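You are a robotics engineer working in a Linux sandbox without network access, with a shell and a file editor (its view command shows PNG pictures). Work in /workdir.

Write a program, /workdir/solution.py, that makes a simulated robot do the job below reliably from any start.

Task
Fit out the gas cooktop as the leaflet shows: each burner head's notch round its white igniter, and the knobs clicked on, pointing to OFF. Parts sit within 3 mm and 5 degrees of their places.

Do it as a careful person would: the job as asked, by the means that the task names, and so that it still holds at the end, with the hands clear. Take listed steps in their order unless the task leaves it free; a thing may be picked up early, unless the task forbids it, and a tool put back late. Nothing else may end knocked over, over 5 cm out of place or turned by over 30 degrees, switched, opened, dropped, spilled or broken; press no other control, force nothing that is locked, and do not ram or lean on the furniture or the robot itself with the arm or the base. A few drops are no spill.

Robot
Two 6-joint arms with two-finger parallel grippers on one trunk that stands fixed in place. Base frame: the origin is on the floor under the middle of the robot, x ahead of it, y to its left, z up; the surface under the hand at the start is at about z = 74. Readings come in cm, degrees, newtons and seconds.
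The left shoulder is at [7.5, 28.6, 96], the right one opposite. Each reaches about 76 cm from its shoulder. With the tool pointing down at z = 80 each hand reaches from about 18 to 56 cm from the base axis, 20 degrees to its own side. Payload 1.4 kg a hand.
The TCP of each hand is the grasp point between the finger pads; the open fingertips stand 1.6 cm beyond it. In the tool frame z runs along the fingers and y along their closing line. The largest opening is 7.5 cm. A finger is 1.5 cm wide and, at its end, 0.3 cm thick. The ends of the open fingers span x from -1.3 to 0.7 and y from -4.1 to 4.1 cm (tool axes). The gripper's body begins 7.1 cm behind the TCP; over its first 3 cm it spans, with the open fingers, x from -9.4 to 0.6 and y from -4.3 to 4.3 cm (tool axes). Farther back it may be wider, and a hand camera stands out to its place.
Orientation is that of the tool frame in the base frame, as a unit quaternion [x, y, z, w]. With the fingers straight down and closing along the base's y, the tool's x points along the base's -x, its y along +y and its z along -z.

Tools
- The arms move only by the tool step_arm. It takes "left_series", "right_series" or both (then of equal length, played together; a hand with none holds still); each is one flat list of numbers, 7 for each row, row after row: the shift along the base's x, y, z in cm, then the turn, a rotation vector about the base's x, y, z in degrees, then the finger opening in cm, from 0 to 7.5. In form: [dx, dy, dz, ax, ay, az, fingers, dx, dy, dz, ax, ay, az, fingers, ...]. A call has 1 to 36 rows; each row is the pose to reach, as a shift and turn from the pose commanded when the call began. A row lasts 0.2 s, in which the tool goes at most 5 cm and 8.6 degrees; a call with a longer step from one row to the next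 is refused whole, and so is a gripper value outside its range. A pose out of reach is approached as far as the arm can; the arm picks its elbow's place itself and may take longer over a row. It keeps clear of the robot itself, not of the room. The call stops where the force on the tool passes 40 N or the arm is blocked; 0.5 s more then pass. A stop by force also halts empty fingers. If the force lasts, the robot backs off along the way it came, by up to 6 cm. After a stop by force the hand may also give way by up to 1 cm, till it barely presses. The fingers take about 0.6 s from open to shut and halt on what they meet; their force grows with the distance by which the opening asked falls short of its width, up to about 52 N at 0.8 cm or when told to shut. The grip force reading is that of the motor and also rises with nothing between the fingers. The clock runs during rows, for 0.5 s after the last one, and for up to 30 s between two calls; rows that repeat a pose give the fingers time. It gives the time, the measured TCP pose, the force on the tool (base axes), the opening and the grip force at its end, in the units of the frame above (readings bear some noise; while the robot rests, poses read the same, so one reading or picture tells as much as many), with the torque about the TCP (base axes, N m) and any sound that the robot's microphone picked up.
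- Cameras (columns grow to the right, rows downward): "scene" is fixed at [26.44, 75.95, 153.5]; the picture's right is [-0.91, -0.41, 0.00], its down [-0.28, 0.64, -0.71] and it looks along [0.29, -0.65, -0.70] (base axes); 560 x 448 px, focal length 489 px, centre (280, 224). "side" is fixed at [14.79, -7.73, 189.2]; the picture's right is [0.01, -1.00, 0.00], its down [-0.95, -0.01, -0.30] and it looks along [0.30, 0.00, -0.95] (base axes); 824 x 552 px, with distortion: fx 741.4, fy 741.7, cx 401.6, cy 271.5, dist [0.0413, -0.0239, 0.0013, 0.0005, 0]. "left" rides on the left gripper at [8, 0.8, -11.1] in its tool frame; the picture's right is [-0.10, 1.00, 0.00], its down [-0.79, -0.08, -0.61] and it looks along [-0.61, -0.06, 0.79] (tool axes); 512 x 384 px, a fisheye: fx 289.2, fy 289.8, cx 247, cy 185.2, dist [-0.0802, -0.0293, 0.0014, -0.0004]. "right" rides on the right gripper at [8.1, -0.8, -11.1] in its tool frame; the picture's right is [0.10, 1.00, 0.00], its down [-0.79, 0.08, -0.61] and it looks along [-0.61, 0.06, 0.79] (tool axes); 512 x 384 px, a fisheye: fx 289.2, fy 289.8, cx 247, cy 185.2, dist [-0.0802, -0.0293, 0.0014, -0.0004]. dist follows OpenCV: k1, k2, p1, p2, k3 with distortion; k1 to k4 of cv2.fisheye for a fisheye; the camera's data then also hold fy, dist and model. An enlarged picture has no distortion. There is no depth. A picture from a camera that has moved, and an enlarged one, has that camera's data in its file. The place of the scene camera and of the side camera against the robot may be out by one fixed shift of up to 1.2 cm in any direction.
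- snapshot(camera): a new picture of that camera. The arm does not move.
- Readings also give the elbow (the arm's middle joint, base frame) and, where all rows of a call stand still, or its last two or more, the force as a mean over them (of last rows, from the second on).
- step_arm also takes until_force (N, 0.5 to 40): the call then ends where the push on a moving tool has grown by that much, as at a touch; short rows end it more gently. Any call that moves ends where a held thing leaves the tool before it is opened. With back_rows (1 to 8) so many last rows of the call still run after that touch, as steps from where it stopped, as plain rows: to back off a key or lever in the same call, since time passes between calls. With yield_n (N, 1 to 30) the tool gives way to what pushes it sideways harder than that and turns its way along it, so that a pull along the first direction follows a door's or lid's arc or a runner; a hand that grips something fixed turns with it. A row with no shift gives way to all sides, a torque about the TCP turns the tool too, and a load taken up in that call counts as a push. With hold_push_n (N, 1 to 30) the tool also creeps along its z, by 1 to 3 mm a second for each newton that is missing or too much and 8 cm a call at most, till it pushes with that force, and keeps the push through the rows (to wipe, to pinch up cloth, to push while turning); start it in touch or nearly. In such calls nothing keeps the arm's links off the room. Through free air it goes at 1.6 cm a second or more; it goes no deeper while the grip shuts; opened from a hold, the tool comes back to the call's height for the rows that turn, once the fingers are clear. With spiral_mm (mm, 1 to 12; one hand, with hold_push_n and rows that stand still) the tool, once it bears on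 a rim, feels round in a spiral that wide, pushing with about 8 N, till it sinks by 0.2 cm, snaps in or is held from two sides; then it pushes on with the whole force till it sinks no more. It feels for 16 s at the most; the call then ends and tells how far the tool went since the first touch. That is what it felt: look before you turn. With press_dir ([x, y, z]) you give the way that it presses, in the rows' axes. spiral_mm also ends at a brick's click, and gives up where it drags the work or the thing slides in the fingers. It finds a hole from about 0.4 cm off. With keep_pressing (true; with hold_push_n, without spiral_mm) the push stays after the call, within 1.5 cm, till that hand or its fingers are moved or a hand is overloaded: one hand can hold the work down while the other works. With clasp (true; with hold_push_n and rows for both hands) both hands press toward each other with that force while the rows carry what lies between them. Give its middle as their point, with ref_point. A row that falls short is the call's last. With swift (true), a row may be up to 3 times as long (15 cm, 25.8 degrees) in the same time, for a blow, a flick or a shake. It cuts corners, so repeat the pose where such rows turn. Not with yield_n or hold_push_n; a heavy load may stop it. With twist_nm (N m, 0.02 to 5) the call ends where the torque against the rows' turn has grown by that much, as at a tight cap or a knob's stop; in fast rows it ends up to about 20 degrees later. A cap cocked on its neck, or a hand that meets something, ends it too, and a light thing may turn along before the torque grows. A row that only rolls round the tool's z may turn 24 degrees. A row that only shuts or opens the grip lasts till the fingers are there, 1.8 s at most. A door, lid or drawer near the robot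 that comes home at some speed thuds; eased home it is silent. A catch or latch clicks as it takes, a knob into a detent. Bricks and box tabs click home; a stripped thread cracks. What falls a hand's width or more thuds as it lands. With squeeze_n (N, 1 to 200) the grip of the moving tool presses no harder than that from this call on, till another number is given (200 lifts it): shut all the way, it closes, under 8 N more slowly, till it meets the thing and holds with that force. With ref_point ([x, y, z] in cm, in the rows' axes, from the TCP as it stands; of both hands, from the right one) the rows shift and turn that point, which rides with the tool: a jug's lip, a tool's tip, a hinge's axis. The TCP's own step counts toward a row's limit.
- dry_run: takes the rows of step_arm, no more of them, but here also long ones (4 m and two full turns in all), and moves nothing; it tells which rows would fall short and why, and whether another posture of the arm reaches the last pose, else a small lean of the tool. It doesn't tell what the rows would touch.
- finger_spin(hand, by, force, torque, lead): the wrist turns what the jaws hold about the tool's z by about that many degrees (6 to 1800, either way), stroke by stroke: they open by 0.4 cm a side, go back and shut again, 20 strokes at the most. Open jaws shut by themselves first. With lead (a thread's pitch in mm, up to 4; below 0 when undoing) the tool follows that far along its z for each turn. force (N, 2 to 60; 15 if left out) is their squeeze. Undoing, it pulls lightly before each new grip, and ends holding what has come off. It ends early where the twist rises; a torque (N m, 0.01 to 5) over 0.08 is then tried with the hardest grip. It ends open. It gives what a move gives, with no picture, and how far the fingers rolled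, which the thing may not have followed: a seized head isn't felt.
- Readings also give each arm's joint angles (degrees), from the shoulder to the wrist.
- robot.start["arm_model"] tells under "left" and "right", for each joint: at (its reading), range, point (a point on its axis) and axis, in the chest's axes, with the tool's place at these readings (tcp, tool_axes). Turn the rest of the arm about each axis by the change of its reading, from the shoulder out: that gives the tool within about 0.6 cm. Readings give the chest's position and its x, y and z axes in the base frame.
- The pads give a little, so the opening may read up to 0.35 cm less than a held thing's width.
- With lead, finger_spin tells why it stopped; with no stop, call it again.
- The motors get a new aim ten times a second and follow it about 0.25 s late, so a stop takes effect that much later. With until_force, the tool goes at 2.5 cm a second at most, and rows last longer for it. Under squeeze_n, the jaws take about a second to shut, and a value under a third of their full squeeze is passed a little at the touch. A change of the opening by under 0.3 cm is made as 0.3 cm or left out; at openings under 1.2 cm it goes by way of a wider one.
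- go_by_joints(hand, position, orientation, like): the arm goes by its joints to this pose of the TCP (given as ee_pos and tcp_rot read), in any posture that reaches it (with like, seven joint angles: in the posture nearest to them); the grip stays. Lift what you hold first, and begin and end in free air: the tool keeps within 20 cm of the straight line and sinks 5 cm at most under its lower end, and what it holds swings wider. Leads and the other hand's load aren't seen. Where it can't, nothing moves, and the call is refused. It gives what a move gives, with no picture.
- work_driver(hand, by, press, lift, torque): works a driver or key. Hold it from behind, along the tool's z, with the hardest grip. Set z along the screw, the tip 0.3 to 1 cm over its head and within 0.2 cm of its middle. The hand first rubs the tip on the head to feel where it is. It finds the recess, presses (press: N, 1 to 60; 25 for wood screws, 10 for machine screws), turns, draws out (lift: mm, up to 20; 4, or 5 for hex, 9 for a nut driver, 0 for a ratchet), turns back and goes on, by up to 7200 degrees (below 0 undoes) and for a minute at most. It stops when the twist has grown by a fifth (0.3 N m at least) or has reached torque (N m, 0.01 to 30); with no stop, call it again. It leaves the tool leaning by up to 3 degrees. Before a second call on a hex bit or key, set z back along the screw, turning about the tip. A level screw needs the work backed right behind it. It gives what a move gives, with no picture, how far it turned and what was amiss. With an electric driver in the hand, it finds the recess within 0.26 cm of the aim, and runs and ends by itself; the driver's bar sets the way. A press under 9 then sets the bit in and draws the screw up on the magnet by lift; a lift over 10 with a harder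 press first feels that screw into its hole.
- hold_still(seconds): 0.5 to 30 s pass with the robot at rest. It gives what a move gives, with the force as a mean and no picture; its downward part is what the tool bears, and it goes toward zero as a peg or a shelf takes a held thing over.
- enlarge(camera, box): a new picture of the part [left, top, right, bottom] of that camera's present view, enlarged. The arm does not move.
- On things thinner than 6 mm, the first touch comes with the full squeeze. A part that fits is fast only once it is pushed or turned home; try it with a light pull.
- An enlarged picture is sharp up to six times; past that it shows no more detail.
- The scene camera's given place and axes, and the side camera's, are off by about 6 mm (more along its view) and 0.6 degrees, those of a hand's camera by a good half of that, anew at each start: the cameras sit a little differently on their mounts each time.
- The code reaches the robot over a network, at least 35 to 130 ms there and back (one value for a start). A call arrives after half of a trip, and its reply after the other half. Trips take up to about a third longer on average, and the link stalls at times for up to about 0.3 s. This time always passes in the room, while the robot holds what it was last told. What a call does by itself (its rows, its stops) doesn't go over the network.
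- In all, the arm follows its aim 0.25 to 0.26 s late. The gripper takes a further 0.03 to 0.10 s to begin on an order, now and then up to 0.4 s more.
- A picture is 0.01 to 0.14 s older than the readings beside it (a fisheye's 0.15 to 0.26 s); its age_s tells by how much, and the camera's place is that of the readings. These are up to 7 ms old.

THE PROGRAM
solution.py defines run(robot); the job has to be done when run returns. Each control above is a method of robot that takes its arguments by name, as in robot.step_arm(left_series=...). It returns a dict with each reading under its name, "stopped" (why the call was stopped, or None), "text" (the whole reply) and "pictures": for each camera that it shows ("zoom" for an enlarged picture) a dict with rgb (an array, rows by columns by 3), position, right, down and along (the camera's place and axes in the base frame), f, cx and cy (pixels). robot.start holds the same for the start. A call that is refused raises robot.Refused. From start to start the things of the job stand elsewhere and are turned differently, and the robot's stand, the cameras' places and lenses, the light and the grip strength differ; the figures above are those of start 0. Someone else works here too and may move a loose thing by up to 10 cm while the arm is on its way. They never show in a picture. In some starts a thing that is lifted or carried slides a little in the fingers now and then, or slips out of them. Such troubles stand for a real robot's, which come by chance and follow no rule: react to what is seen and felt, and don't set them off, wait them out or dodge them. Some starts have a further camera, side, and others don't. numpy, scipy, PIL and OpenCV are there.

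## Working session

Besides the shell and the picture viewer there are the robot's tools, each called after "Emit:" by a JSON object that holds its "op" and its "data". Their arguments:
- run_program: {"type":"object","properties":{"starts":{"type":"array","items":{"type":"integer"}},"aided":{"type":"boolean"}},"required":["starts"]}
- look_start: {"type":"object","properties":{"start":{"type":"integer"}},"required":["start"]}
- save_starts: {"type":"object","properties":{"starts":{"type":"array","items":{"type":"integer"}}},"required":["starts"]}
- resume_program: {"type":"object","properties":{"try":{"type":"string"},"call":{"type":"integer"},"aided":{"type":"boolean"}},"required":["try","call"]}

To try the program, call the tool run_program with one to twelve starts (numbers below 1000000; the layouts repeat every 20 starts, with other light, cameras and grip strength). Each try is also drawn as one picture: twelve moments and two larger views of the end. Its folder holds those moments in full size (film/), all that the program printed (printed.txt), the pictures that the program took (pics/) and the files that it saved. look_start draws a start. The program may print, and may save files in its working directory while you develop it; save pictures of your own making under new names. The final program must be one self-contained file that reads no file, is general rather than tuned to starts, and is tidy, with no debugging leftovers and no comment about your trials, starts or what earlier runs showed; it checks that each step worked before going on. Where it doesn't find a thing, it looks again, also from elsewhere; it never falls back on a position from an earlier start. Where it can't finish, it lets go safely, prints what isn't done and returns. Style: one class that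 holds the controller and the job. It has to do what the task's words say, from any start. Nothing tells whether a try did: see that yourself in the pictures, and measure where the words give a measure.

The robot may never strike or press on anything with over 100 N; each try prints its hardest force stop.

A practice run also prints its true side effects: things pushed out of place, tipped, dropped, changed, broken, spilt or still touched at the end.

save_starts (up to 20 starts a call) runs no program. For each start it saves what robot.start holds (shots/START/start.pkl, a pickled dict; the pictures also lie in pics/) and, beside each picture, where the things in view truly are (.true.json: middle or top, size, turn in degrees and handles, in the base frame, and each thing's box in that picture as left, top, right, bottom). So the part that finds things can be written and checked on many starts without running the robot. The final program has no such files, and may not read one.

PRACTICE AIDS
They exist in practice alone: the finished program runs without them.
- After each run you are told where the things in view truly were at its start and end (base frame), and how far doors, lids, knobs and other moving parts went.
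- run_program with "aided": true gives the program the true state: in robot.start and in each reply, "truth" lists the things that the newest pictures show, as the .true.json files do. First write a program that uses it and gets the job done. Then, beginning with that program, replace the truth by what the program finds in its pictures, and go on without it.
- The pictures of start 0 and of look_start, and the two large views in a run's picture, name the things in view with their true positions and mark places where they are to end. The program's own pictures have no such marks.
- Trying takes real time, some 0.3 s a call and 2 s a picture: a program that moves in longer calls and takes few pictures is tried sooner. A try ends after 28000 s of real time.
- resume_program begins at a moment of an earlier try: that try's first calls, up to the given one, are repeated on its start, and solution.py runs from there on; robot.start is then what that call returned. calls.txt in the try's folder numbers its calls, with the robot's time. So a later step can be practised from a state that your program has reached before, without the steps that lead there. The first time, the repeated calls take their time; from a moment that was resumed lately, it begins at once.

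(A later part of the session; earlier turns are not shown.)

```bash
cd /workdir && sed -n 1,420p src/g_job.py
```

```text
# ---------------------------------------------------------------------------------------------
# The robot and its job
# ---------------------------------------------------------------------------------------------

# Doubts: the errors to expect along (cm) and about (degrees) a shape's axes.
ROUGH = np.array([1.0, 1.0, 1.0, 3.0, 3.0, 3.0])
FINE = np.array([0.3, 0.3, 0.3, 1.5, 1.5, 1.5])
CLOSE = np.array([0.25, 0.25, 0.25, 0.3, 0.3, 0.3])
IN_GRIP = np.array([0.25, 0.25, 0.25, 5.0, 5.0, 3.0])
FALLEN = np.array([1.2, 1.2, 1.2, 8.0, 8.0, 8.0])
ON_TABLE = np.array([0.4, 0.4, 0.1, 1.0, 1.0, 2.0])

TILES = [(x, y, TABLE) for x in (29, 52, 75) for y in range(-55, 56, 22)]
FREE_SPOTS = [(x, y, TABLE) for x in range(28, 57, 4) for y in range(-42, 43, 6)]
TABLE_BLOCK = np.array([(0, 0, 200, 200, 0, TABLE, 0)], float)
TRAVEL_ROOM = 2.5
SEEN, TRUSTED = 4.0, 8.0    # evidence for how a notch or pointer is turned


class CooktopJob:
    """Drives the two arms, one at a time, and fits out the cooktop.

    Steps raise RuntimeError when they find that they did not work; `fill` then recovers and
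    plans afresh from what the cameras show.
    """

    def __init__(self, robot):
        self.robot = robot
        self.reading = robot.start
        self.lenses = robot.start["pictures"]
        self.room_cameras = [name for name in ("side", "scene") if name in self.lenses]
        self.mounts = {hand: inverse(self.read_pose(hand)) @ camera_frame(self.lenses[hand])
                       for hand in SIDES}
        self.camera_fixes = {name: np.eye(4) for name in self.lenses}
        self.registered = set()
        self.arm_error = {hand: np.eye(4) for hand in SIDES}
        self.known_errors = {hand: [] for hand in SIDES}
        self.opening = {hand: WIDEST for hand in SIDES}
        self.parked = set()
        self.held = None
        self.sounds = []

        self.cooktop, self.leaflet, self.strip = map(self.new_thing, (COOKTOP, LEAFLET, STRIP))
        self.seats = []
        for kinds, height, depth in ((HEADS, 0.07, 1.0), (RINGS, 2.07, 0.5), (CAPS, 2.77, 0.6),
                                     (dict.fromkeys(BURNERS, GRATE), 0.0, 0.36)):
            for size, (y, _) in BURNERS.items():
                below = self.seats[-2] if len(self.seats) >= 2 else None
                self.add_seat(kinds[size], f"the {size} burner", (0, y, height), depth, below)
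        for size, (x, y) in zip(BURNERS, STEMS):
            self.add_seat(KNOB, f"the {size} burner's stem", (x, y, 0.1), 1.3, None)
        self.parts = [self.new_thing(seat.kind) for seat in self.seats]

    @staticmethod
    def new_thing(kind):
        """What is known of a thing.

        trust: the evidence for how it is turned.
        lost: it is no longer where its pose says.
        fallen: it may lie any way up, in one of its `postures`.
        mirages: places where it was seen from afar but was not.
        """
        return SimpleNamespace(kind=kind, pose=None, trust=0.0, seat=None, lost=False, fallen=False,
                               postures=[], mirages=[], set_downs=0, failed_grasps=[])

    @staticmethod
    def lose_sight_of(part):
        part.lost = True
        part.mirages.append(middle_of(part.kind.shape, part.pose))

    def add_seat(self, kind, place, position, depth, below):
        """A part engages with its seat over the last `depth` cm, and needs the seat `below` filled."""
        self.seats.append(SimpleNamespace(kind=kind, place=place, offset=pose(position),
                                          depth=depth, below=below, dead_ends=0))

    # ----- Moving ---------------------------------------------------------------------------

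    def read_pose(self, hand):
        rotation = Rotation.from_quat(self.reading[hand + "_tcp_rot"]).as_matrix()
        return pose(self.reading[hand + "_ee_pos"], rotation)

    def tool(self, hand):
        """Where the tool truly is: its reading, corrected by what the camera last measured."""
        read, error = self.read_pose(hand), self.arm_error[hand]
        return pose(read[:3, 3] + error[:3, 3], error[:3, :3] @ read[:3, :3])

    @staticmethod
    def as_read(frames, error):
        """What an arm with this error reads when its tool is truly in the given poses."""
        result = np.array(frames)
        result[..., :3, 3] -= error[:3, 3]
        result[..., :3, :3] = error[:3, :3].T @ result[..., :3, :3]
        return result

    def error_near(self, hand, frame):
        known = self.known_errors[hand] or [(frame, np.eye(4))]
        return min(known, key=lambda entry: pose_distance(entry[0], frame))[1]

    def correct_arm(self, hand, seen, actual):
        """Take note that the hand's camera saw at `seen` what actually is at `actual`."""
        tool, read = actual @ inverse(seen) @ self.tool(hand), self.read_pose(hand)
        error = pose(tool[:3, 3] - read[:3, 3], tool[:3, :3] @ read[:3, :3].T)
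        others = [entry for entry in self.known_errors[hand] if pose_distance(entry[0], tool) > 10]
        self.arm_error[hand], self.known_errors[hand] = error, others + [(tool, error)]

    def play(self, hand, frames, **options):
        """Run through poses, given as the arm reads them, and come to rest on the last.

        An arm that is nearly stretched takes longer to settle.
        """
        self.parked.discard(hand)
        origin = self.read_pose(hand)
        for first in range(0, len(frames), 24):
            batch = frames[first:first + 24]
            pause = batch[-1:] * (1 if joint_room(hand, batch[-1]) > 12 else 4)
            rows = [[*(frame[:3, 3] - origin[:3, 3]), *turn_of(frame[:3, :3] @ origin[:3, :3].T),
                     self.opening[hand]] for frame in batch + pause]
            self.reading = self.robot.step_arm(**{hand + "_series": np.ravel(rows).tolist()},
                                               **options)
            self.sounds.append(str(self.reading.get("heard")))
            if self.reading["stopped"]:
                raise RuntimeError(f"the {hand} arm was stopped: {self.reading['stopped']}")
            origin = batch[-1]

    def go(self, hand, goal, **options):
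        target = self.as_read(goal, self.arm_error[hand])
        self.play(hand, line_between(self.read_pose(hand), target), **options)

    def nudge(self, hand, shift, **options):
        self.go(hand, shifted(self.tool(hand), shift), **options)

    def come_down(self, hand, goal):
        """Come down on a nearby pose after a small detour that is the same each time.

        The joints' friction and play then repeat, so that small corrections take full effect.
        """
        target = self.as_read(goal, self.arm_error[hand])
        inward = (shoulder(hand) - target[:3, 3]) * [1, 1, 0]
        inward /= norm(inward)
        above = shifted(target, 1.2 * UP)
        aside = pose(above[:3, 3] + 0.7 * inward + 0.7 * np.cross(UP, inward),
                     turn(-2 * UP) @ above[:3, :3])
        self.play(hand, [*line_between(self.read_pose(hand), aside), aside, above, above,
                         blend(above, target, 0.6), target])

    def set_opening(self, hand, opening):
        if opening != self.opening[hand]:
            self.opening[hand] = opening
            self.play(hand, [self.read_pose(hand)])

    def obstacles(self, leave_out=()):
        things = [self.cooktop, self.leaflet, self.strip, *self.parts]
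        blocks = [blocks_of(thing) for thing in things
                  if thing.pose is not None and all(thing is not other for other in leave_out)]
        return np.vstack([CHASSIS, *blocks, TABLE_BLOCK])

    def route(self, hand, goal, error):
        """The lowest short way to above a pose: a level swing, drawn in at its ends if need be.

        Gives the poses of the swing and the height above the goal at which the tool is still clear.
        """
        start, blocks = self.tool(hand), self.obstacles([self.held])
        body = np.vstack([finger_points(self.reading[hand + "_gripper_width"]), bulk_points()])
        if self.held:
            body = np.vstack([body, apply(inverse(self.held.grasp), outline_points(self.held.kind))])
        best = None
        for pulls in itertools.product((0, 9, 18), repeat=2):
            inward = [(shoulder(hand) - end[:3, 3]) * [1, 1, 0] for end in (start, goal)]
            stops = [start, *(shifted(end, way * pull / norm(way))
                              for end, way, pull in zip((start, goal), inward, pulls) if pull), goal]
            frames = np.array([start] + [frame for a, b in zip(stops, stops[1:])
                                         for frame in arc_between(hand, a, b)])
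            beside, above = gaps(spread_over(frames, body), blocks)
            lift = np.where(beside < 2.0, TRAVEL_ROOM - above, -np.inf).max((1, 2))
            floor = frames[:, 2, 3] + lift
            frames[:, 2, 3] = np.maximum(frames[:, 2, 3], floor.max())
            room = joint_room(hand, self.as_read(frames[1:], error)).min()
            cost = floor.max() + 0.3 * len(frames) + 3 * max(0, 2 - room)
            if best is None or cost < best[0]:
                best = cost, list(frames), max(lift[-1], 0)
        return best[1:]

    def travel(self, hand, goal):
        """Go to a pose, or to as low above it as is safe without looking."""
        error = self.error_near(hand, goal)
        frames, hover = self.route(hand, goal, error)
        for _ in range(3):
            if frames[0][2, 3] > self.tool(hand)[2, 3] + 0.5:
                self.go(hand, frames[0])
        errors = [self.arm_error[hand], error]
        self.play(hand, [blend(*(self.as_read(frame, each) for each in errors), index / (len(frames) - 1))
                         for index, frame in enumerate(frames)][1:])
        self.arm_error[hand] = error
        for _ in range(2):
            if pose_distance(self.tool(hand), shifted(goal, UP * hover)) > 0.9:
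                self.go(hand, shifted(goal, UP * hover))
        if pose_distance(self.tool(hand), shifted(goal, UP * hover)) > 2.5:
            raise RuntimeError(f"the {hand} arm does not get there")

    def park(self, *hands):
        for hand in hands:
            if hand not in self.parked:
                self.travel(hand, tool_pose((-4, 60 * SIDES[hand], 94), 108 * SIDES[hand], 0))
                self.parked.add(hand)

    def take_turn(self, hand):
        """Make room for one arm to work."""
        self.park("left" if hand == "right" else "right")

    # ----- Looking --------------------------------------------------------------------------

    def camera_correction(self, camera):
        """The motion that takes a camera's reported frame to its true one."""
        if camera in SIDES:
            return self.tool(camera) @ self.camera_fixes[camera] @ inverse(self.read_pose(camera))
        return self.camera_fixes[camera]

    def camera_pose(self, camera):
        reported = (self.read_pose(camera) @ self.mounts[camera] if camera in SIDES
                    else camera_frame(self.lenses[camera]))
        return self.camera_correction(camera) @ reported

    def pixels_of(self, camera, points):
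        return lens_pixels(self.lenses[camera], apply(inverse(self.camera_pose(camera)), points))

    def in_view(self, camera, point):
        pixel = self.pixels_of(camera, [point])[0]
        return bool(np.all((pixel > 0) & (pixel < self.lenses[camera]["rgb"].shape[1::-1])))

    def photograph(self, camera, points=None, subject=None):
        """An enlarged view of some points, or else of all that lies round a hand's fingers.

        Whatever may hide the subject is noted in the view.
        """
        lens = self.lenses[camera]
        size = np.array(lens["rgb"].shape[1::-1])
        if points is None:
            middle, half = np.array([lens["cx"], lens["cy"] - 30]), np.array([150, 150])
        else:
            pixels = np.clip(self.pixels_of(camera, points), 0, size)
            middle = (pixels.min(0) + pixels.max(0)) / 2
            half = np.ptp(pixels, axis=0) / 2
            half = np.minimum(np.maximum(half.max() if camera in SIDES else half, size / 12),
                              size.min() / 2 if camera in SIDES else size / 2)
        middle = np.clip(middle, half, size - half)
        box = np.r_[middle - half, middle + half].tolist()
        picture = self.robot.enlarge(camera=camera, box=box)["pictures"]["zoom"]
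        frame = self.camera_correction(camera) @ camera_frame(picture)
        return make_view(picture, frame, self.screens(camera, subject))

    def screens(self, camera, subject):
        """The shapes that may come between a camera and its subject."""
        screens = []
        if camera in SIDES:
            gripper = gripper_shape(self.reading[camera + "_gripper_width"])[1]
            screens.append((gripper, self.tool(camera)))
        if self.cooktop.pose is not None and subject is not self.cooktop:
            screens.append((COOKTOP_BODY, self.cooktop.pose))
        for part in self.parts:
            if part is self.held and part is not subject:
                screens.append((part.kind.shape, self.held_pose()))
            elif part is not subject and part.pose is not None and self.over_cooktop(part.pose):
                screens.append((part.kind.shape, part.pose))
        return screens

    def mark_known(self, view, sought):
        """Note in a view which of its edges belong to things whose places are beyond doubt."""
        things = [thing for thing in (self.strip, *self.parts) if thing.pose is not None
                  and not thing.lost and all(thing is not other for other in sought)]
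        cooktop = SimpleNamespace(kind=COOKTOP_OUTLINE, pose=self.cooktop.pose)
        view.known = known_edges(view, [cooktop, *things], self.leaflet)

    def over_cooktop(self, frame):
        return gaps(frame[:3, 3], blocks_of(self.cooktop)[:1])[0].min() == 0

    def held_pose(self):
        return self.tool(self.held.hand) @ inverse(self.held.grasp)

    def calibrate_camera(self, hand):
        """Measure where a hand's camera sits by its view of the fingers against the table."""
        for heading in (0, 25, -25):
            self.travel(hand, tool_pose((26, 36 * SIDES[hand], 91), heading * SIDES[hand], 0))
            fingers = gripper_shape(self.reading[hand + "_gripper_width"])[0]
            tool = self.tool(hand)
            view = self.photograph(hand, apply(tool, box_corners((-1, -5, -1.5), (1, 5, 3))))
            view.screens = []
            fit = find(view, fingers, tool, [0.4, 0.4, 0.4, 0.3, 0.3, 0.3])
            if fit.score > 0.55:
                self.camera_fixes[hand] = inverse(fit.pose) @ tool
                return

    def register(self, camera):
        """Find the cooktop from afar, and correct the camera's place by it."""
        centre = (58, 0, TABLE + PLATE)
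        shape = COOKTOP_OUTLINE.shape
        guess = self.cooktop.pose
        if guess is None:
            plan = plan_view(self.photograph(camera, square(centre, 40)), centre, 42, 7)
            leads = scan(plan, shape, [level_pose(centre, yaw) for yaw in range(-24, 25, 4)], 22, 1)
            if not leads:
                return False
            guess = max(leads, key=lambda lead: lead[0])[1]
        view = self.photograph(camera, around(shape, guess, 4), self.cooktop)
        doubt = [1.8, 1.8, 1.8, *([3, 3, 3] if camera in SIDES else [0.7, 0.7, 1.5])]
        fit = find(view, shape, guess, doubt, 120 if camera in SIDES else 40)
        if fit.score < 0.45:
            return False
        if self.cooktop.pose is None:
            self.cooktop.pose = level_pose((*fit.pose[:2, 3], TABLE + PLATE), yaw_of(fit.pose))
        if camera in SIDES:
            self.correct_arm(camera, fit.pose, self.cooktop.pose)
        else:
            self.camera_fixes[camera] = (self.cooktop.pose @ inverse(fit.pose)
                                         @ self.camera_fixes[camera])
        self.registered.add(camera)
        return True

    def locate_leaflet(self, camera):
        guess = self.cooktop.pose @ pose((13, 0, -PLATE))
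        view = self.photograph(camera, around(LEAFLET.shape, guess, 5))
        fit = find(view, LEAFLET.shape, guess, [2.5, 2, 0.1, 0.3, 0.5, 5], 80)
        if fit.score > 0.45 and fit.count > 100:
            self.leaflet.pose = fit.pose

    @staticmethod
    def fit_part(view, kind, guess, doubt, tries, trust=0.0):
        """Fit a part. A notch or pointer is sought all round it, and weighed against earlier looks."""
        doubt = doubt * [1, 1, 1, 1, 1, 1 if kind.yaws else 0.001]
        fit = find(view, kind.shape, guess, doubt, tries)
        fit.trust = trust if kind.yaws == [0] else np.inf
        if kind.yaws == [0] and fit.score > 0.3:
            frame, evidence = best_yaw(view, kind.shape, fit.pose)
            change = yaw_of(inverse(guess) @ frame)
            agrees = abs(change) < 15
            if evidence > (SEEN if agrees else np.clip(trust, SEEN, TRUSTED)):
                prior = guess @ level_pose((0, 0, 0), change)
                fit = refine(view, kind.shape, frame, prior, doubt, (2.5, 1.5, 1.0))
                fit.trust = max(evidence, trust * agrees)
        return fit

    def grounded(self, view, kind, frame, fallen):
        """Slide a fitted pose along the line of sight till the thing rests on table or plate."""
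        middle = middle_of(kind.shape, frame)
        if kind.reversible and lean_of(frame) > 90:
            frame = turned_over(kind.shape, frame)
        if lean_of(frame) < 6 or not fallen:
            frame = level_pose(middle, yaw_of(frame)) @ pose(-kind.shape.middle)
        foot = height_span(kind.shape, frame)[0]
        ground = TABLE + PLATE * (fallen and self.over_cooktop(frame))
        if fallen and foot > ground + 1 and self.over_cooktop(frame):
            return frame
        return shifted(frame, along_sight(view, middle, middle[2] + ground - foot) - middle)

    def examine(self, camera, thing, guess, trust=0.0):
        """Look closely for a thing that stands near a pose. Gives the fit, unless poor or another's."""
        kind = thing.kind
        view = self.photograph(camera, around(kind.shape, guess, 1.5), thing)
        doubt = ON_TABLE * ([1, 1, 6, 2, 2, 1] if camera in SIDES else 1)
        fit = self.fit_part(view, kind, guess, doubt, 8, trust)
        if fit.score < CLEAR:
            return None
        for rival in ROUND_KINDS if kind.is_round else []:
            start = along_sight(view, middle_of(kind.shape, fit.pose),
                                fit.pose[2, 3] + rival.shape.middle[2]) - rival.shape.middle
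            if rival is not kind and merit(self.fit_part(view, rival, pose(start), doubt, 3)) > merit(fit):
                return None
        fit.pose = self.grounded(view, kind, fit.pose, False)
        return None if self.is_taken(thing, fit.pose) else fit

    def examine_fallen(self, camera, part, guesses):
        """Look closely for a part in several poses at one place. Gives the fits, likeliest first."""
        kind, shape = part.kind, part.kind.shape
        view = self.photograph(camera, around(shape, guesses[0], 3), part)
        self.mark_known(view, [part])

        def try_out(guess):
            fit = self.fit_part(view, kind, guess, FALLEN, 25)
            fit.likeness = likeness(view, shape, fit.pose) - 0.03 * (lean_of(fit.pose) > 6)
            fit.likeness -= 0.25 * any(norm(middle_of(shape, fit.pose) - mirage) < 2.5
                                      for mirage in part.mirages)
            fit.pose = self.grounded(view, kind, fit.pose, True)
            return fit

        fits = []
        for guess in guesses:
            middle = middle_of(shape, guess)
            raised = shifted(guess, along_sight(view, middle, middle[2] + PLATE + 0.5) - middle)
            if self.over_cooktop(raised):
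                fits.append(try_out(raised))
            if self.hidden_by_plate(view.frame, apply(guess, shape.points)) < 0.75 or not fits:
                fits.append(try_out(guess))
        if kind.is_round:
            fits.append(try_out(turned_over(shape, max(fits, key=lambda fit: fit.likeness).pose)))
        kept = []
        for fit in sorted(fits, key=lambda fit: -fit.likeness):
            least = kept[0].likeness - ALIKE if kept else ALIKE
            if (fit.likeness > least and not self.is_taken(part, fit.pose)
                    and leans_otherwise(fit.pose, [other.pose for other in kept])):
                kept.append(fit)
        return kept

    def is_taken(self, thing, frame):
        """Tell whether another part is known to be in a place; a part may lie on a seated one."""
        middle = middle_of(thing.kind.shape, frame)
        return any(norm(middle - middle_of(other.kind.shape, other.pose)) < 2
                   for other in self.parts if other is not thing and other.pose is not None
                   and not other.lost and (other.kind is thing.kind or not other.seat))

    def leads(self, plans, thing):
        """The few places where a thing is likeliest to be, each as a list of its likeliest poses.

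        Less is asked of a match where the plate hides a share of the thing.
        """
        shape, matches, places = thing.kind.shape, [], []
        for centre, plan in plans:
            frames = [resting(shape, centre, each) for each in postures(thing.kind, thing.fallen)]
            for score, frame in scan(plan, shape, frames, 12.5, 8, streaks=not thing.fallen):
                share = self.hidden_by_plate(plan.frame, apply(frame, shape.points[::5]))
```

```bash
cd /workdir && sed -n 420,760p src/g_job.py
```

```text
                share = self.hidden_by_plate(plan.frame, apply(frame, shape.points[::5]))
                matches.append((score / (1 - 0.7 * share * (share < 0.85)), frame))
        barred = np.vstack([blocks_of(self.leaflet), blocks_of(self.cooktop)[:0 if thing.fallen else 1]])
        for score, frame in sorted(matches, key=lambda match: -match[0])[:1500]:
            middle = middle_of(shape, frame)
            same = [poses for poses in places if norm(middle_of(shape, poses[0]) - middle) < 2.2]
            if same:
                if len(same[0]) < 6 and leans_otherwise(frame, same[0]):
                    same[0].append(frame)
            elif (len(places) < 7 and (score > 0.15 or not places) and gaps(middle, barred)[0].min() > 0
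                  and not self.is_taken(thing, frame)):
                places.append([frame])
        return places

    def seek(self, camera, plans, thing):
        """Follow up the leads for a thing, and take note of where it is. Tells whether it was found."""
        best = []
        for poses in self.leads(plans, thing):
            if not thing.fallen:
                best = list(filter(None, [self.examine(camera, thing, poses[0])]))
            else:
                best = max(best, self.examine_fallen(camera, thing, poses),
                           key=lambda fits: fits[0].likeness if fits else 0)
            if best and (not thing.fallen or best[0].likeness > 2 * ALIKE):
                break
        if best:
            thing.pose, thing.trust, thing.lost = best[0].pose, best[0].trust, False
            thing.postures = best
        return bool(best)

    def survey(self, camera, centres, things):
        """Seek things in a camera's view of square tiles. Gives those that were not found."""
        plans = [(centre, plan_view(self.photograph(camera, square(centre, 19)), centre, 24, 10))
                 for centre in centres if self.in_view(camera, centre)]
        for _, plan in plans:
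            self.mark_known(plan, things)
        return [thing for thing in things if not self.seek(camera, plans, thing)]

    def lookout(self, hand, heading, tilt):
        """Raise a hand to where its camera overlooks the table."""
        heading *= SIDES[hand]
        self.take_turn(hand)
        self.travel(hand, tool_pose(shoulder(hand) + turn(UP * heading) @ [32, 0, 8], heading, tilt))

    def search(self, things):
        """Seek things all over the table, with one camera after another."""
        self.park(*SIDES)
        for camera in self.room_cameras:
            if things and (camera in self.registered or self.register(camera)):
                things = self.survey(camera, TILES, things)
        for heading, tilt in ((-35, 40), (10, 40), (-40, 5), (15, 5)):
            for hand in SIDES:
                if any(thing is not self.strip for thing in things):
                    self.lookout(hand, heading, tilt)
                    self.register(hand)
                    things = self.survey(hand, TILES, things)
        for thing in things:
            thing.fallen = True

    def overseers(self):
        return [camera for camera in self.room_cameras if camera in self.registered]

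    def unconfirmed(self, parts):
        """Those parts that no room camera sees where they are thought to be."""
        for camera in self.overseers():
            known = [part for part in parts if not part.lost]
            if known:
                view = self.photograph(camera, np.vstack([around(part.kind.shape, part.pose, 2)
                                                          for part in known]))
            for part in known:
                view.screens = self.screens(camera, part)
                fit = refine(view, part.kind.shape, part.pose, part.pose, ON_TABLE)
                if fit.score > 0.45 or (part.fallen and likeness(view, part.kind.shape, fit.pose) > ALIKE):
                    parts = [other for other in parts if other is not part]
        return parts

    def check_table(self):
        """Make sure that the loose parts still lie where they were, and seek those that do not."""
        doubtful = self.unconfirmed(self.loose_parts())
        if doubtful and self.parked != set(SIDES):
            self.park(*SIDES)
            doubtful = self.unconfirmed(doubtful)
        for part in doubtful:
            place = [(*part.pose[:2, 3], TABLE)]
            if all(self.survey(camera, place, [part]) for camera in self.overseers()) and part.lost:
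                part.pose = None
        missing = [part for part in self.parts if part.pose is None]
        if missing:
            self.search(missing)
        for part, camera in itertools.product(self.loose_parts(), self.overseers()[::-1]):
            if part.trust < TRUSTED and not part.fallen:
                fit = self.examine(camera, part, part.pose, part.trust)
                if fit and fit.trust > part.trust:
                    part.pose, part.trust = fit.pose, fit.trust

    def check_seats(self):
        """With the hands clear, make sure that the topmost parts still sit in their seats."""
        self.park(*SIDES)
        covered = [seat.below for seat in self.seats if self.is_filled(seat) and seat.kind is not GRATE]
        topmost = [part for part in self.parts
                   if part.seat and all(part.seat is not seat for seat in covered)]
        for part in topmost if self.overseers() else ():
            if self.unconfirmed([part]):
                part.seat, part.lost, part.fallen = None, True, True

    def sight_cooktop(self, hand, doubt, view=None):
        """Measure the hand against the cooktop, in a new view or a given one; tell if that worked."""
        view = view or self.photograph(hand)
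        view.screens = self.screens(hand, self.cooktop)
        fit = find(view, COOKTOP.shape, self.cooktop.pose, doubt, 100 if doubt is ROUGH else 8)
        if fit.score < 0.4 or fit.count < 40:
            return False
        self.correct_arm(hand, fit.pose, self.cooktop.pose)
        return True

    def hidden_by_plate(self, camera_pose, points):
        """The share of some points that the cooktop hides from a camera."""
        back = inverse(self.cooktop.pose)
        return hidden(COOKTOP_BODY, apply(back, points), apply(back, camera_pose[:3, 3])).mean()

    def behind_plate(self, hand, part):
        points = apply(part.pose, part.kind.shape.points)
        return self.hidden_by_plate(self.camera_pose(hand), points) > 0.5

    def sight_part(self, hand, part, doubts, limit=1.0):
        """Measure the hand against a part at rest; tell if it is seen within `limit` of its place.

        A part on the cooktop is itself measured against the cooktop.
        """
        kind, before, looks = part.kind, part.pose, []
        on_cooktop = self.over_cooktop(before)
        for doubt in doubts:
            margin = max(0.3 + 2.5 * doubt[0], 2.2 * on_cooktop)
            view = self.photograph(hand, around(kind.shape, before, margin), part)
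            fit = self.fit_part(view, kind, before, doubt, 20 if doubt is FINE else 100, part.trust)
            if convincing(fit, before) and (on_cooktop or norm((fit.pose - before)[:2, 3]) < limit):
                looks.append((fit, view))
            if fit.score > CLEAR:
                break
        if not looks:
            return False
        fit, view = max(looks, key=lambda look: look[0].score)
        part.pose, part.trust, in_tool = fit.pose, fit.trust, inverse(self.tool(hand)) @ fit.pose
        if on_cooktop and (self.sight_cooktop(hand, FINE, view) or self.sight_cooktop(hand, ROUGH)):
            part.pose = self.tool(hand) @ in_tool
            return True
        if part.fallen:
            part.pose = shifted(fit.pose, middle_of(kind.shape, before - fit.pose))
        else:
            part.pose = before @ level_pose((0, 0, 0), yaw_of(inverse(before) @ fit.pose))
        self.correct_arm(hand, fit.pose, part.pose)
        return True

    def inspect(self, hand, part):
        """Let a hand's camera choose among the ways in which a fallen part may lie."""
        kind = part.kind
        view = self.photograph(hand, around(kind.shape, part.pose, 4.5), part)
        for posture in part.postures:
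            fit = self.fit_part(view, kind, posture.pose, 1.5 * ROUGH, 80)
            posture.likeness += likeness(view, kind.shape, fit.pose)
        best = max(part.postures, key=lambda posture: posture.likeness)
        part.pose, part.trust, part.postures = best.pose, best.trust, []

    def sight_held(self, seat_pose=None):
        """Measure how the held part sits in the fingers. Gives the view that was used."""
        self.check_grip()
        part, guess, tool = self.held, self.held_pose(), self.tool(self.held.hand)
        points = around(part.kind.shape, guess, 0.8)
        if seat_pose is not None:
            points = np.vstack([points, around(part.kind.shape, seat_pose, 2.2)])
        view = self.photograph(part.hand, points, part)
        fit = self.fit_part(view, part.kind, guess, IN_GRIP, 25, part.trust)
        if not convincing(fit, guess):
            wide = self.photograph(part.hand, around(part.kind.shape, guess, 2.5), part)
            tips = shifted(tool, 1.2 * tool[:3, 2])
            swung = [tips @ pose(rotation=turn([0, angle, 0])) @ inverse(tips) @ guess
                     for angle in range(-90, 91, 30)]
            fit = max((self.fit_part(wide, part.kind, each, 2.5 * IN_GRIP, 150, part.trust)
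                       for each in swung), key=lambda fit: fit.score)
        if not convincing(fit, guess):
            raise RuntimeError(f"the {part.kind.name} is not seen in the fingers")
        part.grasp, part.trust = inverse(fit.pose) @ tool, fit.trust
        return view

    def sight_both(self, goal):
        """Measure the held part and the cooktop in one view; tell if the cooktop was seen."""
        view, hand = self.sight_held(goal), self.held.hand
        return self.sight_cooktop(hand, CLOSE, view) or self.sight_cooktop(hand, ROUGH)

    # ----- Planning -------------------------------------------------------------------------

    def seat_pose(self, seat):
        return self.cooktop.pose @ seat.offset

    def is_filled(self, seat):
        return any(part.seat is seat for part in self.parts)

    def loose_parts(self):
        return [part for part in self.parts if part.pose is not None and not part.seat]

    def tool_costs(self, opening, centre, tools, blocks):
        """What speaks against tool poses at a part whose foot is at `centre`; first axis: hand."""
        room = np.array([np.minimum(*(joint_room(hand, self.as_read(
            pose(UP * rise) @ tools, self.error_near(hand, pose(centre)))) for rise in (0, 4)))
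            for hand in SIDES])
        beside, above = gaps(centre, blocks)
        under = (norm(blocks[:, :2] - centre[:2]) < 2.9) & (blocks[:, 2] == 0) & (above > -2.1)
        reached = room.max(0) > 0
        free = np.zeros(tools.shape[:-2])
        free[reached] = clearance(tools[reached], opening, blocks[(beside < 22) & ~under])
        costs = 10 * np.exp((3 - np.maximum(room, 0)) / 8) + 10 * np.exp((0.3 - free) / 0.35)
        costs += 40 * (room < 3) + 10 * (free < 0.3)
        return np.where((room > 0) & (free > 0.15), costs, np.inf)

    def grasp_costs(self, kind, frame, blocks):
        """What speaks against each grasp, by hand, grip, heading and tilt, on a part in this pose."""
        return self.tool_costs(opening_for(kind), frame[:3, 3], frame @ grasps_of(kind)[0], blocks)

    def pick_costs(self, part, blocks, grasps=None):
        """As grasp_costs, for a part where it lies; grasps that failed on it count against their like."""
        grasps, costs = grasps_of(part.kind) if grasps is None else (grasps, 0)
        tools, opening = part.pose @ grasps, opening_for(part.kind, grasps.reshape(-1, 4, 4)[0])
        costs = costs + self.tool_costs(opening, part.pose[:3, 3], tools, blocks)
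        for hand, tool in part.failed_grasps:
            costs[list(SIDES).index(hand)] += 8 * np.exp(-(pose_distance(tools, tool) / 4) ** 2)
        slant = abs(tools[..., 2, 1])
        return np.where(slant < (0.2 if part.kind.is_round else 0.4), costs + 20 * slant, np.inf)

    @staticmethod
    def free_spots(kind, blocks):
        radius = norm(outline_points(kind)).max()
        return [spot for spot in np.array(FREE_SPOTS)
                if spot[0] > 24 + radius and gaps(spot, blocks[:-1])[0].min() > radius + 2.5]

    def plan(self, part, seat, direct=True):
        """The next carry of a part: into its seat, or to a spot where it can be gripped anew."""
        kind, blocks, goal = part.kind, self.obstacles([part]), self.seat_pose(seat)
        grasps, grasp_cost = grasps_of(kind)
        source = self.pick_costs(part, blocks)
        if not np.isfinite(source).any():
            return self.plan_righting(part, blocks)
        best = SimpleNamespace(cost=np.inf)

        def by_turn(frame, steps):
            costs = self.grasp_costs(kind, frame, blocks)
            return np.array([np.roll(costs, -step, axis=-2) for step in steps])

        def consider(costs, goals, final):
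            index = np.unravel_index(np.argmin(costs), costs.shape)
            if costs[index] < best.cost:
                vars(best).update(cost=costs[index], part=part, goal=goals[index[0]], final=final,
                                  hand=list(SIDES)[index[1]], grasp=grasps[index[2:]])

        steps = [yaw // 10 for yaw in kind.yaws or HEADINGS]
        target = by_turn(goal, steps) + seating_costs(kind)
        if direct:
            consider(source + target, goal @ TURNS[steps], True)
        detour = 7 + 10 * part.set_downs
        for spot in self.free_spots(kind, blocks) if best.cost > detour + 2 else ():
            table = by_turn(pose(spot), range(len(TURNS)))
            rest = np.minimum((table + target.min(0) + grasp_cost).min((1, 2, 3, 4), keepdims=True),
                              60 + norm(spot - [36, 0, TABLE]))
            way = norm(spot - part.pose[:3, 3]) + norm(spot - goal[:3, 3])
            consider(source + table + rest + detour + 0.03 * way, pose(spot) @ TURNS, False)
        return best if np.isfinite(best.cost) else self.plan_righting(part, blocks)

    def plan_set_down(self, part, hand, grasp):
        """Where a part, gripped like this, is best put on the table, as nearly upright as may be.

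        A part that has to be left on its side needs room to roll. A head that is let go just short
        of that rocks over onto its top.
        """
        kind, blocks = part.kind, self.obstacles([part])
        rotations = [np.eye(3)] + [(tool_pose((0, 0, 0), 0, tilt) @ inverse(grasp))[:3, :3]
                                   for tilt in np.arange(-47.5, 60, 5) if kind.is_round]
        frames = np.array([TURNS @ resting(kind.shape, (0, 0, 0), each) for each in rotations])
        leans = np.degrees(np.arccos(frames[..., 2, 2].clip(-1, 1)))
        best = SimpleNamespace(cost=np.inf)
        for spot in self.free_spots(kind, blocks):
            costs = self.tool_costs(opening_for(kind, grasp), spot, pose(spot) @ frames @ grasp, blocks)
            costs = costs[list(SIDES).index(hand)] + 0.5 * leans
            costs += 20 * (abs(leans - 83) < 7) * bool(kind.shape.notch)
            room = min(gaps(spot, blocks[:-1])[0].min(), 50 - abs(spot[1]))
            costs += 2 * (leans > 50) * max(0, 13 - room)
            costs += 0.1 * (norm(spot - part.pose[:3, 3]) + abs(spot[0] - 36))
            index = np.unravel_index(np.argmin(costs), costs.shape)
            if costs[index] < best.cost:
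                best = SimpleNamespace(cost=costs[index], part=part, goal=pose(spot) @ frames[index],
                                       final=False, hand=hand, grasp=grasp)
        return best

    def plan_righting(self, part, blocks):
        """A carry that turns a fallen part towards upright, or takes it to where that can be done."""
        best = SimpleNamespace(cost=np.inf)
        for by_faces in (False, True) if part.kind.is_round and lean_of(part.pose) > 8 else ():
            grasps = level_grasps(part.kind, part.pose, by_faces)
            for hand, costs in zip(SIDES, self.pick_costs(part, blocks, grasps) if len(grasps) else ()):
                index = np.argmin(costs + 30 * np.arccos(-grasps[:, 2, 2].clip(-1, 1)))
                if costs[index] < best.cost:
                    move = self.plan_set_down(part, hand, grasps[index])
                    move.cost += costs[index]
                    best = min(best, move, key=lambda move: move.cost)
        return best

    def plan_clearing(self, part):
        return self.plan(part, next(seat for seat in self.seats if seat.kind is part.kind), False)

    def next_move(self, seat):
        """The carry that best serves to fill a seat."""
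        parts = [part for part in self.loose_parts() if part.kind is seat.kind]
        others = [part for part in self.loose_parts() if part.kind is not seat.kind]
        twins = [other for other in self.seats
                 if other.kind is seat.kind and other is not seat and not self.is_filled(other)]

        def ease(part, leave_out=(), added=np.zeros((0, 7))):
            return self.pick_costs(part, np.vstack([added, self.obstacles([part, *leave_out])])).min()

        def rank(part):
            ways = [norm((part.pose - self.seat_pose(each))[:3, 3]) for each in (seat, *twins)]
            return ways[0] - sum(ways[1:]) - 50 * self.over_cooktop(part.pose)

        filling = blocks_of(SimpleNamespace(kind=seat.kind, pose=self.seat_pose(seat)))
        moves = itertools.chain(
            (self.plan_clearing(other) for other in others
             if not other.set_downs and ease(other, added=filling) > ease(other) + 10),
            (self.plan(part, seat) for part in sorted(parts, key=rank)),
            (self.plan_clearing(other) for part in parts for other in others
             if ease(part, [other]) < ease(part)))
        return next((move for move in moves if np.isfinite(move.cost)), None)

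    # ----- Handling -------------------------------------------------------------------------

    def aim(self, hand, part, doubts, limit=1.0):
        """Measure the hand against the part that it is to take, or else against the cooktop."""
        before, was_fallen = part.pose, part.fallen
        if self.behind_plate(hand, part):
            if not any(self.sight_cooktop(hand, doubt) for doubt in doubts) and doubts[0] is ROUGH:
                raise RuntimeError(f"nothing near the {part.kind.name} can be seen")
            return
        if len(part.postures) > 1:
            self.inspect(hand, part)
```

```bash
cd /workdir && sed -n 760,1084p src/g_job.py
```

```text
            self.inspect(hand, part)
        part.fallen = part.fallen and (lean_of(part.pose) > 1 or self.over_cooktop(part.pose))
        if not self.sight_part(hand, part, doubts, limit):
            part.fallen = was_fallen
            self.lose_sight_of(part)
            raise RuntimeError(f"the {part.kind.name} is not where it was")
        if norm(turn_of(inverse(before)[:3, :3] @ part.pose[:3, :3])) > 15:
            raise RuntimeError(f"the {part.kind.name} is turned otherwise than it seemed")

    def approach(self, hand, part, grasp):
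        """Bring the open fingers over a part, and take a first look at it from there.

        A leaning hand that has to stay high draws back for that look, or the part is below its view.
        """
        self.take_turn(hand)
        self.set_opening(hand, opening_for(part.kind, grasp))
        part.failed_grasps.append((hand, part.pose @ grasp))
        self.travel(hand, part.pose @ grasp)
        hover = self.tool(hand)
        below, back = apply(inverse(hover), middle_of(part.kind.shape, part.pose))[0], hover[:3, 0] * [1, 1, 0]
        stand = shifted(hover, (below - 3) * back / (back @ back))
        draws_back = below > 4.5 and joint_room(hand, stand) > 3 and not self.behind_plate(hand, part)
        if draws_back:
            self.travel(hand, stand)
        self.aim(hand, part, (ROUGH, 1.8 * ROUGH), 2 + len(part.failed_grasps))
        if draws_back:
            self.travel(hand, part.pose @ grasp)

    def pick(self, hand, part, grasp):
        """Bring the fingers down round a part by sight, and grip it."""
        for _ in range(3):
            over = UP * (height_span(part.kind.shape, part.pose)[1] + 0.7 - tips_of(part.pose @ grasp))
            self.come_down(hand, shifted(part.pose @ grasp, over))
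            self.aim(hand, part, (FINE, ROUGH))
            if pose_distance(self.tool(hand), shifted(part.pose @ grasp, over)) < 0.35:
                break
        self.go(hand, part.pose @ grasp, until_force=15)
        self.aim(hand, part, (FINE, ROUGH))
        for _ in range(2):
            miss = (part.pose @ grasp - self.tool(hand))[:3, 3]
            if abs(miss[2]) > 0.12 or norm(miss) > 0.25:
                self.nudge(hand, miss)
        if pose_distance(self.tool(hand), part.pose @ grasp) > 0.7:
            raise RuntimeError(f"the fingers do not get round the {part.kind.name}")
        tucked_away = self.behind_plate(hand, part)
        if tucked_away:
            self.sink(hand, min(0.4, self.tip_height(hand) - part.pose[2, 3] - 0.35))
        part.hand, part.grasp = hand, inverse(part.pose) @ self.tool(hand)
        self.held, part.postures, part.mirages = part, [], []
        self.set_opening(hand, 0.0)
        self.check_grip()
        self.draw_out(hand, tucked_away)
        self.sight_held()

    def draw_out(self, hand, tucked_away):
        """Slide the held part clear of the plate's overhanging edge, and lift it past that."""
        outline = apply(inverse(self.cooktop.pose) @ self.held_pose(), outline_points(self.held.kind))
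        x, y, half_x, half_y = COOKTOP.blocks[0, :4]
        offsets = outline[:, :2] - [x, y]
        outside = abs(offsets) - [half_x, half_y]
        point = np.argmin(outside.max(1))
        axis, way = np.argmax(outside[point]), max(0, 0.8 - outside[point].max())
        if (way or tucked_away) and not self.over_cooktop(self.held_pose()):
            away = self.cooktop.pose[:3, axis] * np.sign(offsets[point, axis])
            start = shifted(self.tool(hand), way * away)
            for rise, nod in ((0.3, 1), (0.4, 1), (1.8, 3), (3.0, 5), (4.5, 6)):
                goal = shifted(start, rise * UP) @ pose(rotation=turn([0, -nod * tucked_away, 0]))
                self.go(hand, goal, until_force=12)

    def has_grip(self):
        width = width_in(self.held.kind, self.held.grasp)
        return max(width - 0.7, 0.2) < self.reading[self.held.hand + "_gripper_width"] < width + 0.3

    def check_grip(self):
        if not self.has_grip():
            raise RuntimeError(f"the {self.held.kind.name} is not in the fingers")

    def release(self):
        """Let go of the held part where it is, and draw the fingers up off it."""
        part, hand = self.held, self.held.hand
        part.pose, self.held = self.held_pose(), None
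        self.set_opening(hand, opening_for(part.kind, part.grasp))
        self.raise_tips(hand, height_span(part.kind.shape, part.pose)[1] + 1.5)

    def tip_height(self, hand):
        return tips_of(self.tool(hand))

    def raise_tips(self, hand, height):
        for _ in range(4):
            if self.tip_height(hand) > height - 0.6:
                return
            self.nudge(hand, UP * (height - self.tip_height(hand)))
        raise RuntimeError(f"the {hand} hand does not rise")

    def force(self, hand):
        return np.array(self.reading[hand + "_contact_force"])

    def sink(self, hand, way):
        """Lower the hand in steps. Tells whether it went all the way; if not, it eases off."""
        top, rest, asked, sunk = self.read_pose(hand)[2, 3], self.force(hand), 0.0, 0.0
        while sunk < way - 0.06:
            step, before = np.clip(way - sunk + 0.08, 0.25, 0.5), sunk
            self.nudge(hand, -step * UP)
            asked, sunk = asked + step, top - self.read_pose(hand)[2, 3]
            push, lags = norm(self.force(hand) - rest), sunk - before < step / 2
            if push > 15 or norm(self.force(hand)) > 25 or lags and (push > 9 or asked - sunk > 0.6):
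                self.nudge(hand, UP * max(0.1, asked - sunk - 0.1))
                return False
        return True

    def set_down(self, spot):
        """Stand the held part on the table, whose height is found by touch."""
        part, hand = self.held, self.held.hand
        self.check_room(spot)
        self.travel(hand, spot @ part.grasp)
        self.sight_held()
        self.check_room(spot)
        self.come_down(hand, shifted(spot @ part.grasp, UP * 1.6))
        if self.sink(hand, 5):
            raise RuntimeError("the table does not take the part's weight")
        self.sight_held()
        landed = self.held_pose()
        foot = height_span(part.kind.shape, landed)[0]
        self.correct_arm(hand, landed, shifted(landed, UP * (TABLE - foot)))
        self.release()
        part.pose = level_pose((*part.pose[:2, 3], TABLE), yaw_of(part.pose))
        part.set_downs += 1
        part.failed_grasps.clear()
        part.lost = part.fallen = lean_of(spot) > 8 or not self.sight_part(hand, part, [FINE])

    def line_up(self, goal, height):
        """Bring the held part to a height straight over its goal, by sight."""
        part = self.held
        for attempt in range(6):
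            target = matched(part.kind, goal, self.held_pose())
            self.check_room(target)
            self.come_down(part.hand, shifted(target @ part.grasp, UP * (height + 0.3 * (attempt == 0))))
            if not self.sight_both(goal):
                raise RuntimeError("the cooktop is not seen past the held part")
            rise = self.held_pose()[2, 3] - goal[2, 3]
            miss = misfit(part.kind, self.held_pose(), shifted(target, UP * rise))
            if miss < (0.09 if part.kind.is_round else 0.16) + 0.03 * attempt:
                return
        if miss > 0.45:
            raise RuntimeError(f"the {part.kind.name} cannot be lined up")

    def check_room(self, goal):
        """A part that has shifted in the fingers may leave arm or gripper no room at its goal."""
        part, tool = self.held, goal @ self.held.grasp
        blocks = self.obstacles([part])
        aside = (norm(blocks[:, :2] - goal[:2, 3]) > 2.9) | (blocks[:, 2] > 0)
        if (clearance(tool, width_in(part.kind, part.grasp), blocks[aside]) <= 0
                or joint_room(part.hand, self.as_read(tool, self.error_near(part.hand, tool))) < -8):
            raise RuntimeError(f"the {part.kind.name} has shifted too far in the fingers")

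    def lower(self, goal):
        """Lower the held part onto its goal as far as it follows; give how high it stays."""
        self.sink(self.held.hand, self.held_pose()[2, 3] - goal[2, 3])
        self.sight_both(goal)
        return self.held_pose()[2, 3] - goal[2, 3]

    def press_home(self, goal):
        """Push the held knob down, a little harder each time, till it clicks; then ease off."""
        hand = self.held.hand
        top, way = self.read_pose(hand)[2, 3], 0.0
        while "snap" not in str(self.sounds) and way < 5:
            step = 0.35 if norm(self.force(hand)) < 18 else 0.15
            way += step
            if not self.attempt(self.nudge, hand, -step * UP):
                break
        else:
            self.nudge(hand, UP * max(0, way - (top - self.read_pose(hand)[2, 3]) / 2))
        if "snap" not in str(self.sounds):
            if not self.sight_both(goal) or self.held_pose()[2, 3] - goal[2, 3] > 0.08:
                raise RuntimeError("the knob does not click on")

    def insert(self, seat, goal):
        """Put the held part into its seat by sight, let go, and look how it sits."""
        part, hand = self.held, self.held.hand
        self.check_room(goal)
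        self.travel(hand, goal @ part.grasp)
        self.sight_held()
        if part.trust < SEEN:
            raise RuntimeError(f"it is not seen how the {part.kind.name} is turned")
        if not (self.sight_cooktop(hand, ROUGH) or self.sight_cooktop(hand, 1.8 * ROUGH)):
            raise RuntimeError("the cooktop is not seen past the held part")
        for _ in range(3):
            self.line_up(goal, seat.depth + 0.35)
            self.sounds.clear()
            if self.lower(goal) < (0.8 if part.kind is KNOB else 0.2):
                break
            self.raise_tips(hand, self.tip_height(hand) + seat.depth + 1)
        else:
            part.trust = 0.0
            raise RuntimeError(f"the {part.kind.name} does not go in")
        if part.kind is KNOB:
            self.press_home(goal)
        self.release()
        part.lost = part.fallen = not self.sight_part(hand, part, (FINE, ROUGH))
        self.note_seated(part, seat)

    def note_seated(self, part, seat):
        """Count a part as seated if it was last seen within the job's tolerances of its place."""
        for yaw in seat.kind.yaws or [0]:
            goal = matched(seat.kind, self.seat_pose(seat) @ level_pose((0, 0, 0), yaw), part.pose)
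            if (part.kind is seat.kind and not part.lost and misfit(part.kind, part.pose, goal) < 0.28
                    and abs(yaw_of(inverse(goal) @ part.pose)) < 4):
                part.seat, part.fallen = seat, False

    def put_aside(self):
        part = self.held
        part.pose = self.held_pose()
        move = self.plan_set_down(part, part.hand, part.grasp)
        if np.isfinite(move.cost):
            self.set_down(move.goal)

    def recover(self):
        """After a step went wrong: put down what is held, and draw the hands up clear of the work."""
        if self.held and self.has_grip():
            self.attempt(self.put_aside)
        if self.held:
            self.attempt(self.give_up_held)
        for hand in SIDES:
            if hand not in self.parked:
                self.attempt(self.back_off, hand)

    def give_up_held(self):
        """Let go of a part that has slipped or cannot be carried on, as low down as may be."""
        part = self.held
        part.lost = part.fallen = True
        if self.reading[part.hand + "_gripper_width"] > 0.2:
            self.attempt(self.sink, part.hand, 20)
            self.release()
        else:
            part.pose, self.held = self.held_pose(), None

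    def back_off(self, hand):
        """Rise over whatever lies near, even a part that has fallen on top of it."""
        beside, above = gaps(self.tool(hand)[:3, 3], self.obstacles())
        near = self.tool(hand)[2, 3] - above[beside < 5].min()
        self.raise_tips(hand, min(near, TABLE + 12) + 3)

    # ----- The job --------------------------------------------------------------------------

    def attempt(self, step, *arguments):
        """Run a step and tell whether it went through."""
        try:
            step(*arguments)
        except (RuntimeError, ValueError, self.robot.Refused) as trouble:
            print("Trouble:", trouble)
            return False
        return True

    def insist(self, step, *arguments):
        """Run a step, and again after recovering if it fails. Tells whether it went through."""
        for _ in range(3):
            if self.attempt(step, *arguments):
                return True
            self.recover()
        return False

    def prepare(self):
        """Calibrate the cameras and find the cooktop, the parts and what stands in the way."""
        for hand in SIDES:
            self.calibrate_camera(hand)
            self.park(hand)
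        for camera in self.room_cameras:
            if self.register(camera) and self.leaflet.pose is None:
                self.locate_leaflet(camera)
        for hand in SIDES:
            for heading, tilt in ((-35, 45), (-25, 30), (-45, 55)):
                self.lookout(hand, heading, tilt)
                if self.register(hand):
                    if self.leaflet.pose is None:
                        self.locate_leaflet(hand)
                    break
        if self.cooktop.pose is None:
            raise RuntimeError("the cooktop was not found")
        if self.leaflet.pose is None:
            self.leaflet.pose = self.cooktop.pose @ pose((10, 0, -PLATE))
        self.search([thing for thing in (self.strip, *self.parts) if thing.pose is None])

    def carry(self, seat):
        """Make the carry that best serves to fill a seat."""
        self.check_table()
        move = self.next_move(seat)
        if move is None:
            seat.dead_ends += 1
            for part in self.loose_parts():
                if part.kind is seat.kind:
                    self.lose_sight_of(part)
            raise RuntimeError(f"no {seat.kind.name} is within reach for {seat.place}")
        self.approach(move.hand, move.part, move.grasp)
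        self.note_seated(move.part, seat)
        if not move.part.seat:
            self.pick(move.hand, move.part, move.grasp)
            if move.final:
                self.insert(seat, move.goal)
            else:
                self.set_down(move.goal)

    def fill(self, seat):
        seat.dead_ends = 0
        for _ in range(12):
            if self.is_filled(seat) or seat.dead_ends == 3:
                return
            if not self.attempt(self.carry, seat):
                self.recover()

    def run(self):
        for _ in range(2 if self.insist(self.prepare) else 0):
            for seat in self.seats:
                if seat.below is None or self.is_filled(seat.below):
                    self.fill(seat)
            self.insist(self.check_seats)
            if all(part.seat for part in self.parts):
                return
        self.insist(self.park, *SIDES)
        for seat in self.seats:
            if not self.is_filled(seat):
                print(f"Not done: {seat.place} has no {seat.kind.name}.")


def run(robot):
    CooktopJob(robot).run()
```

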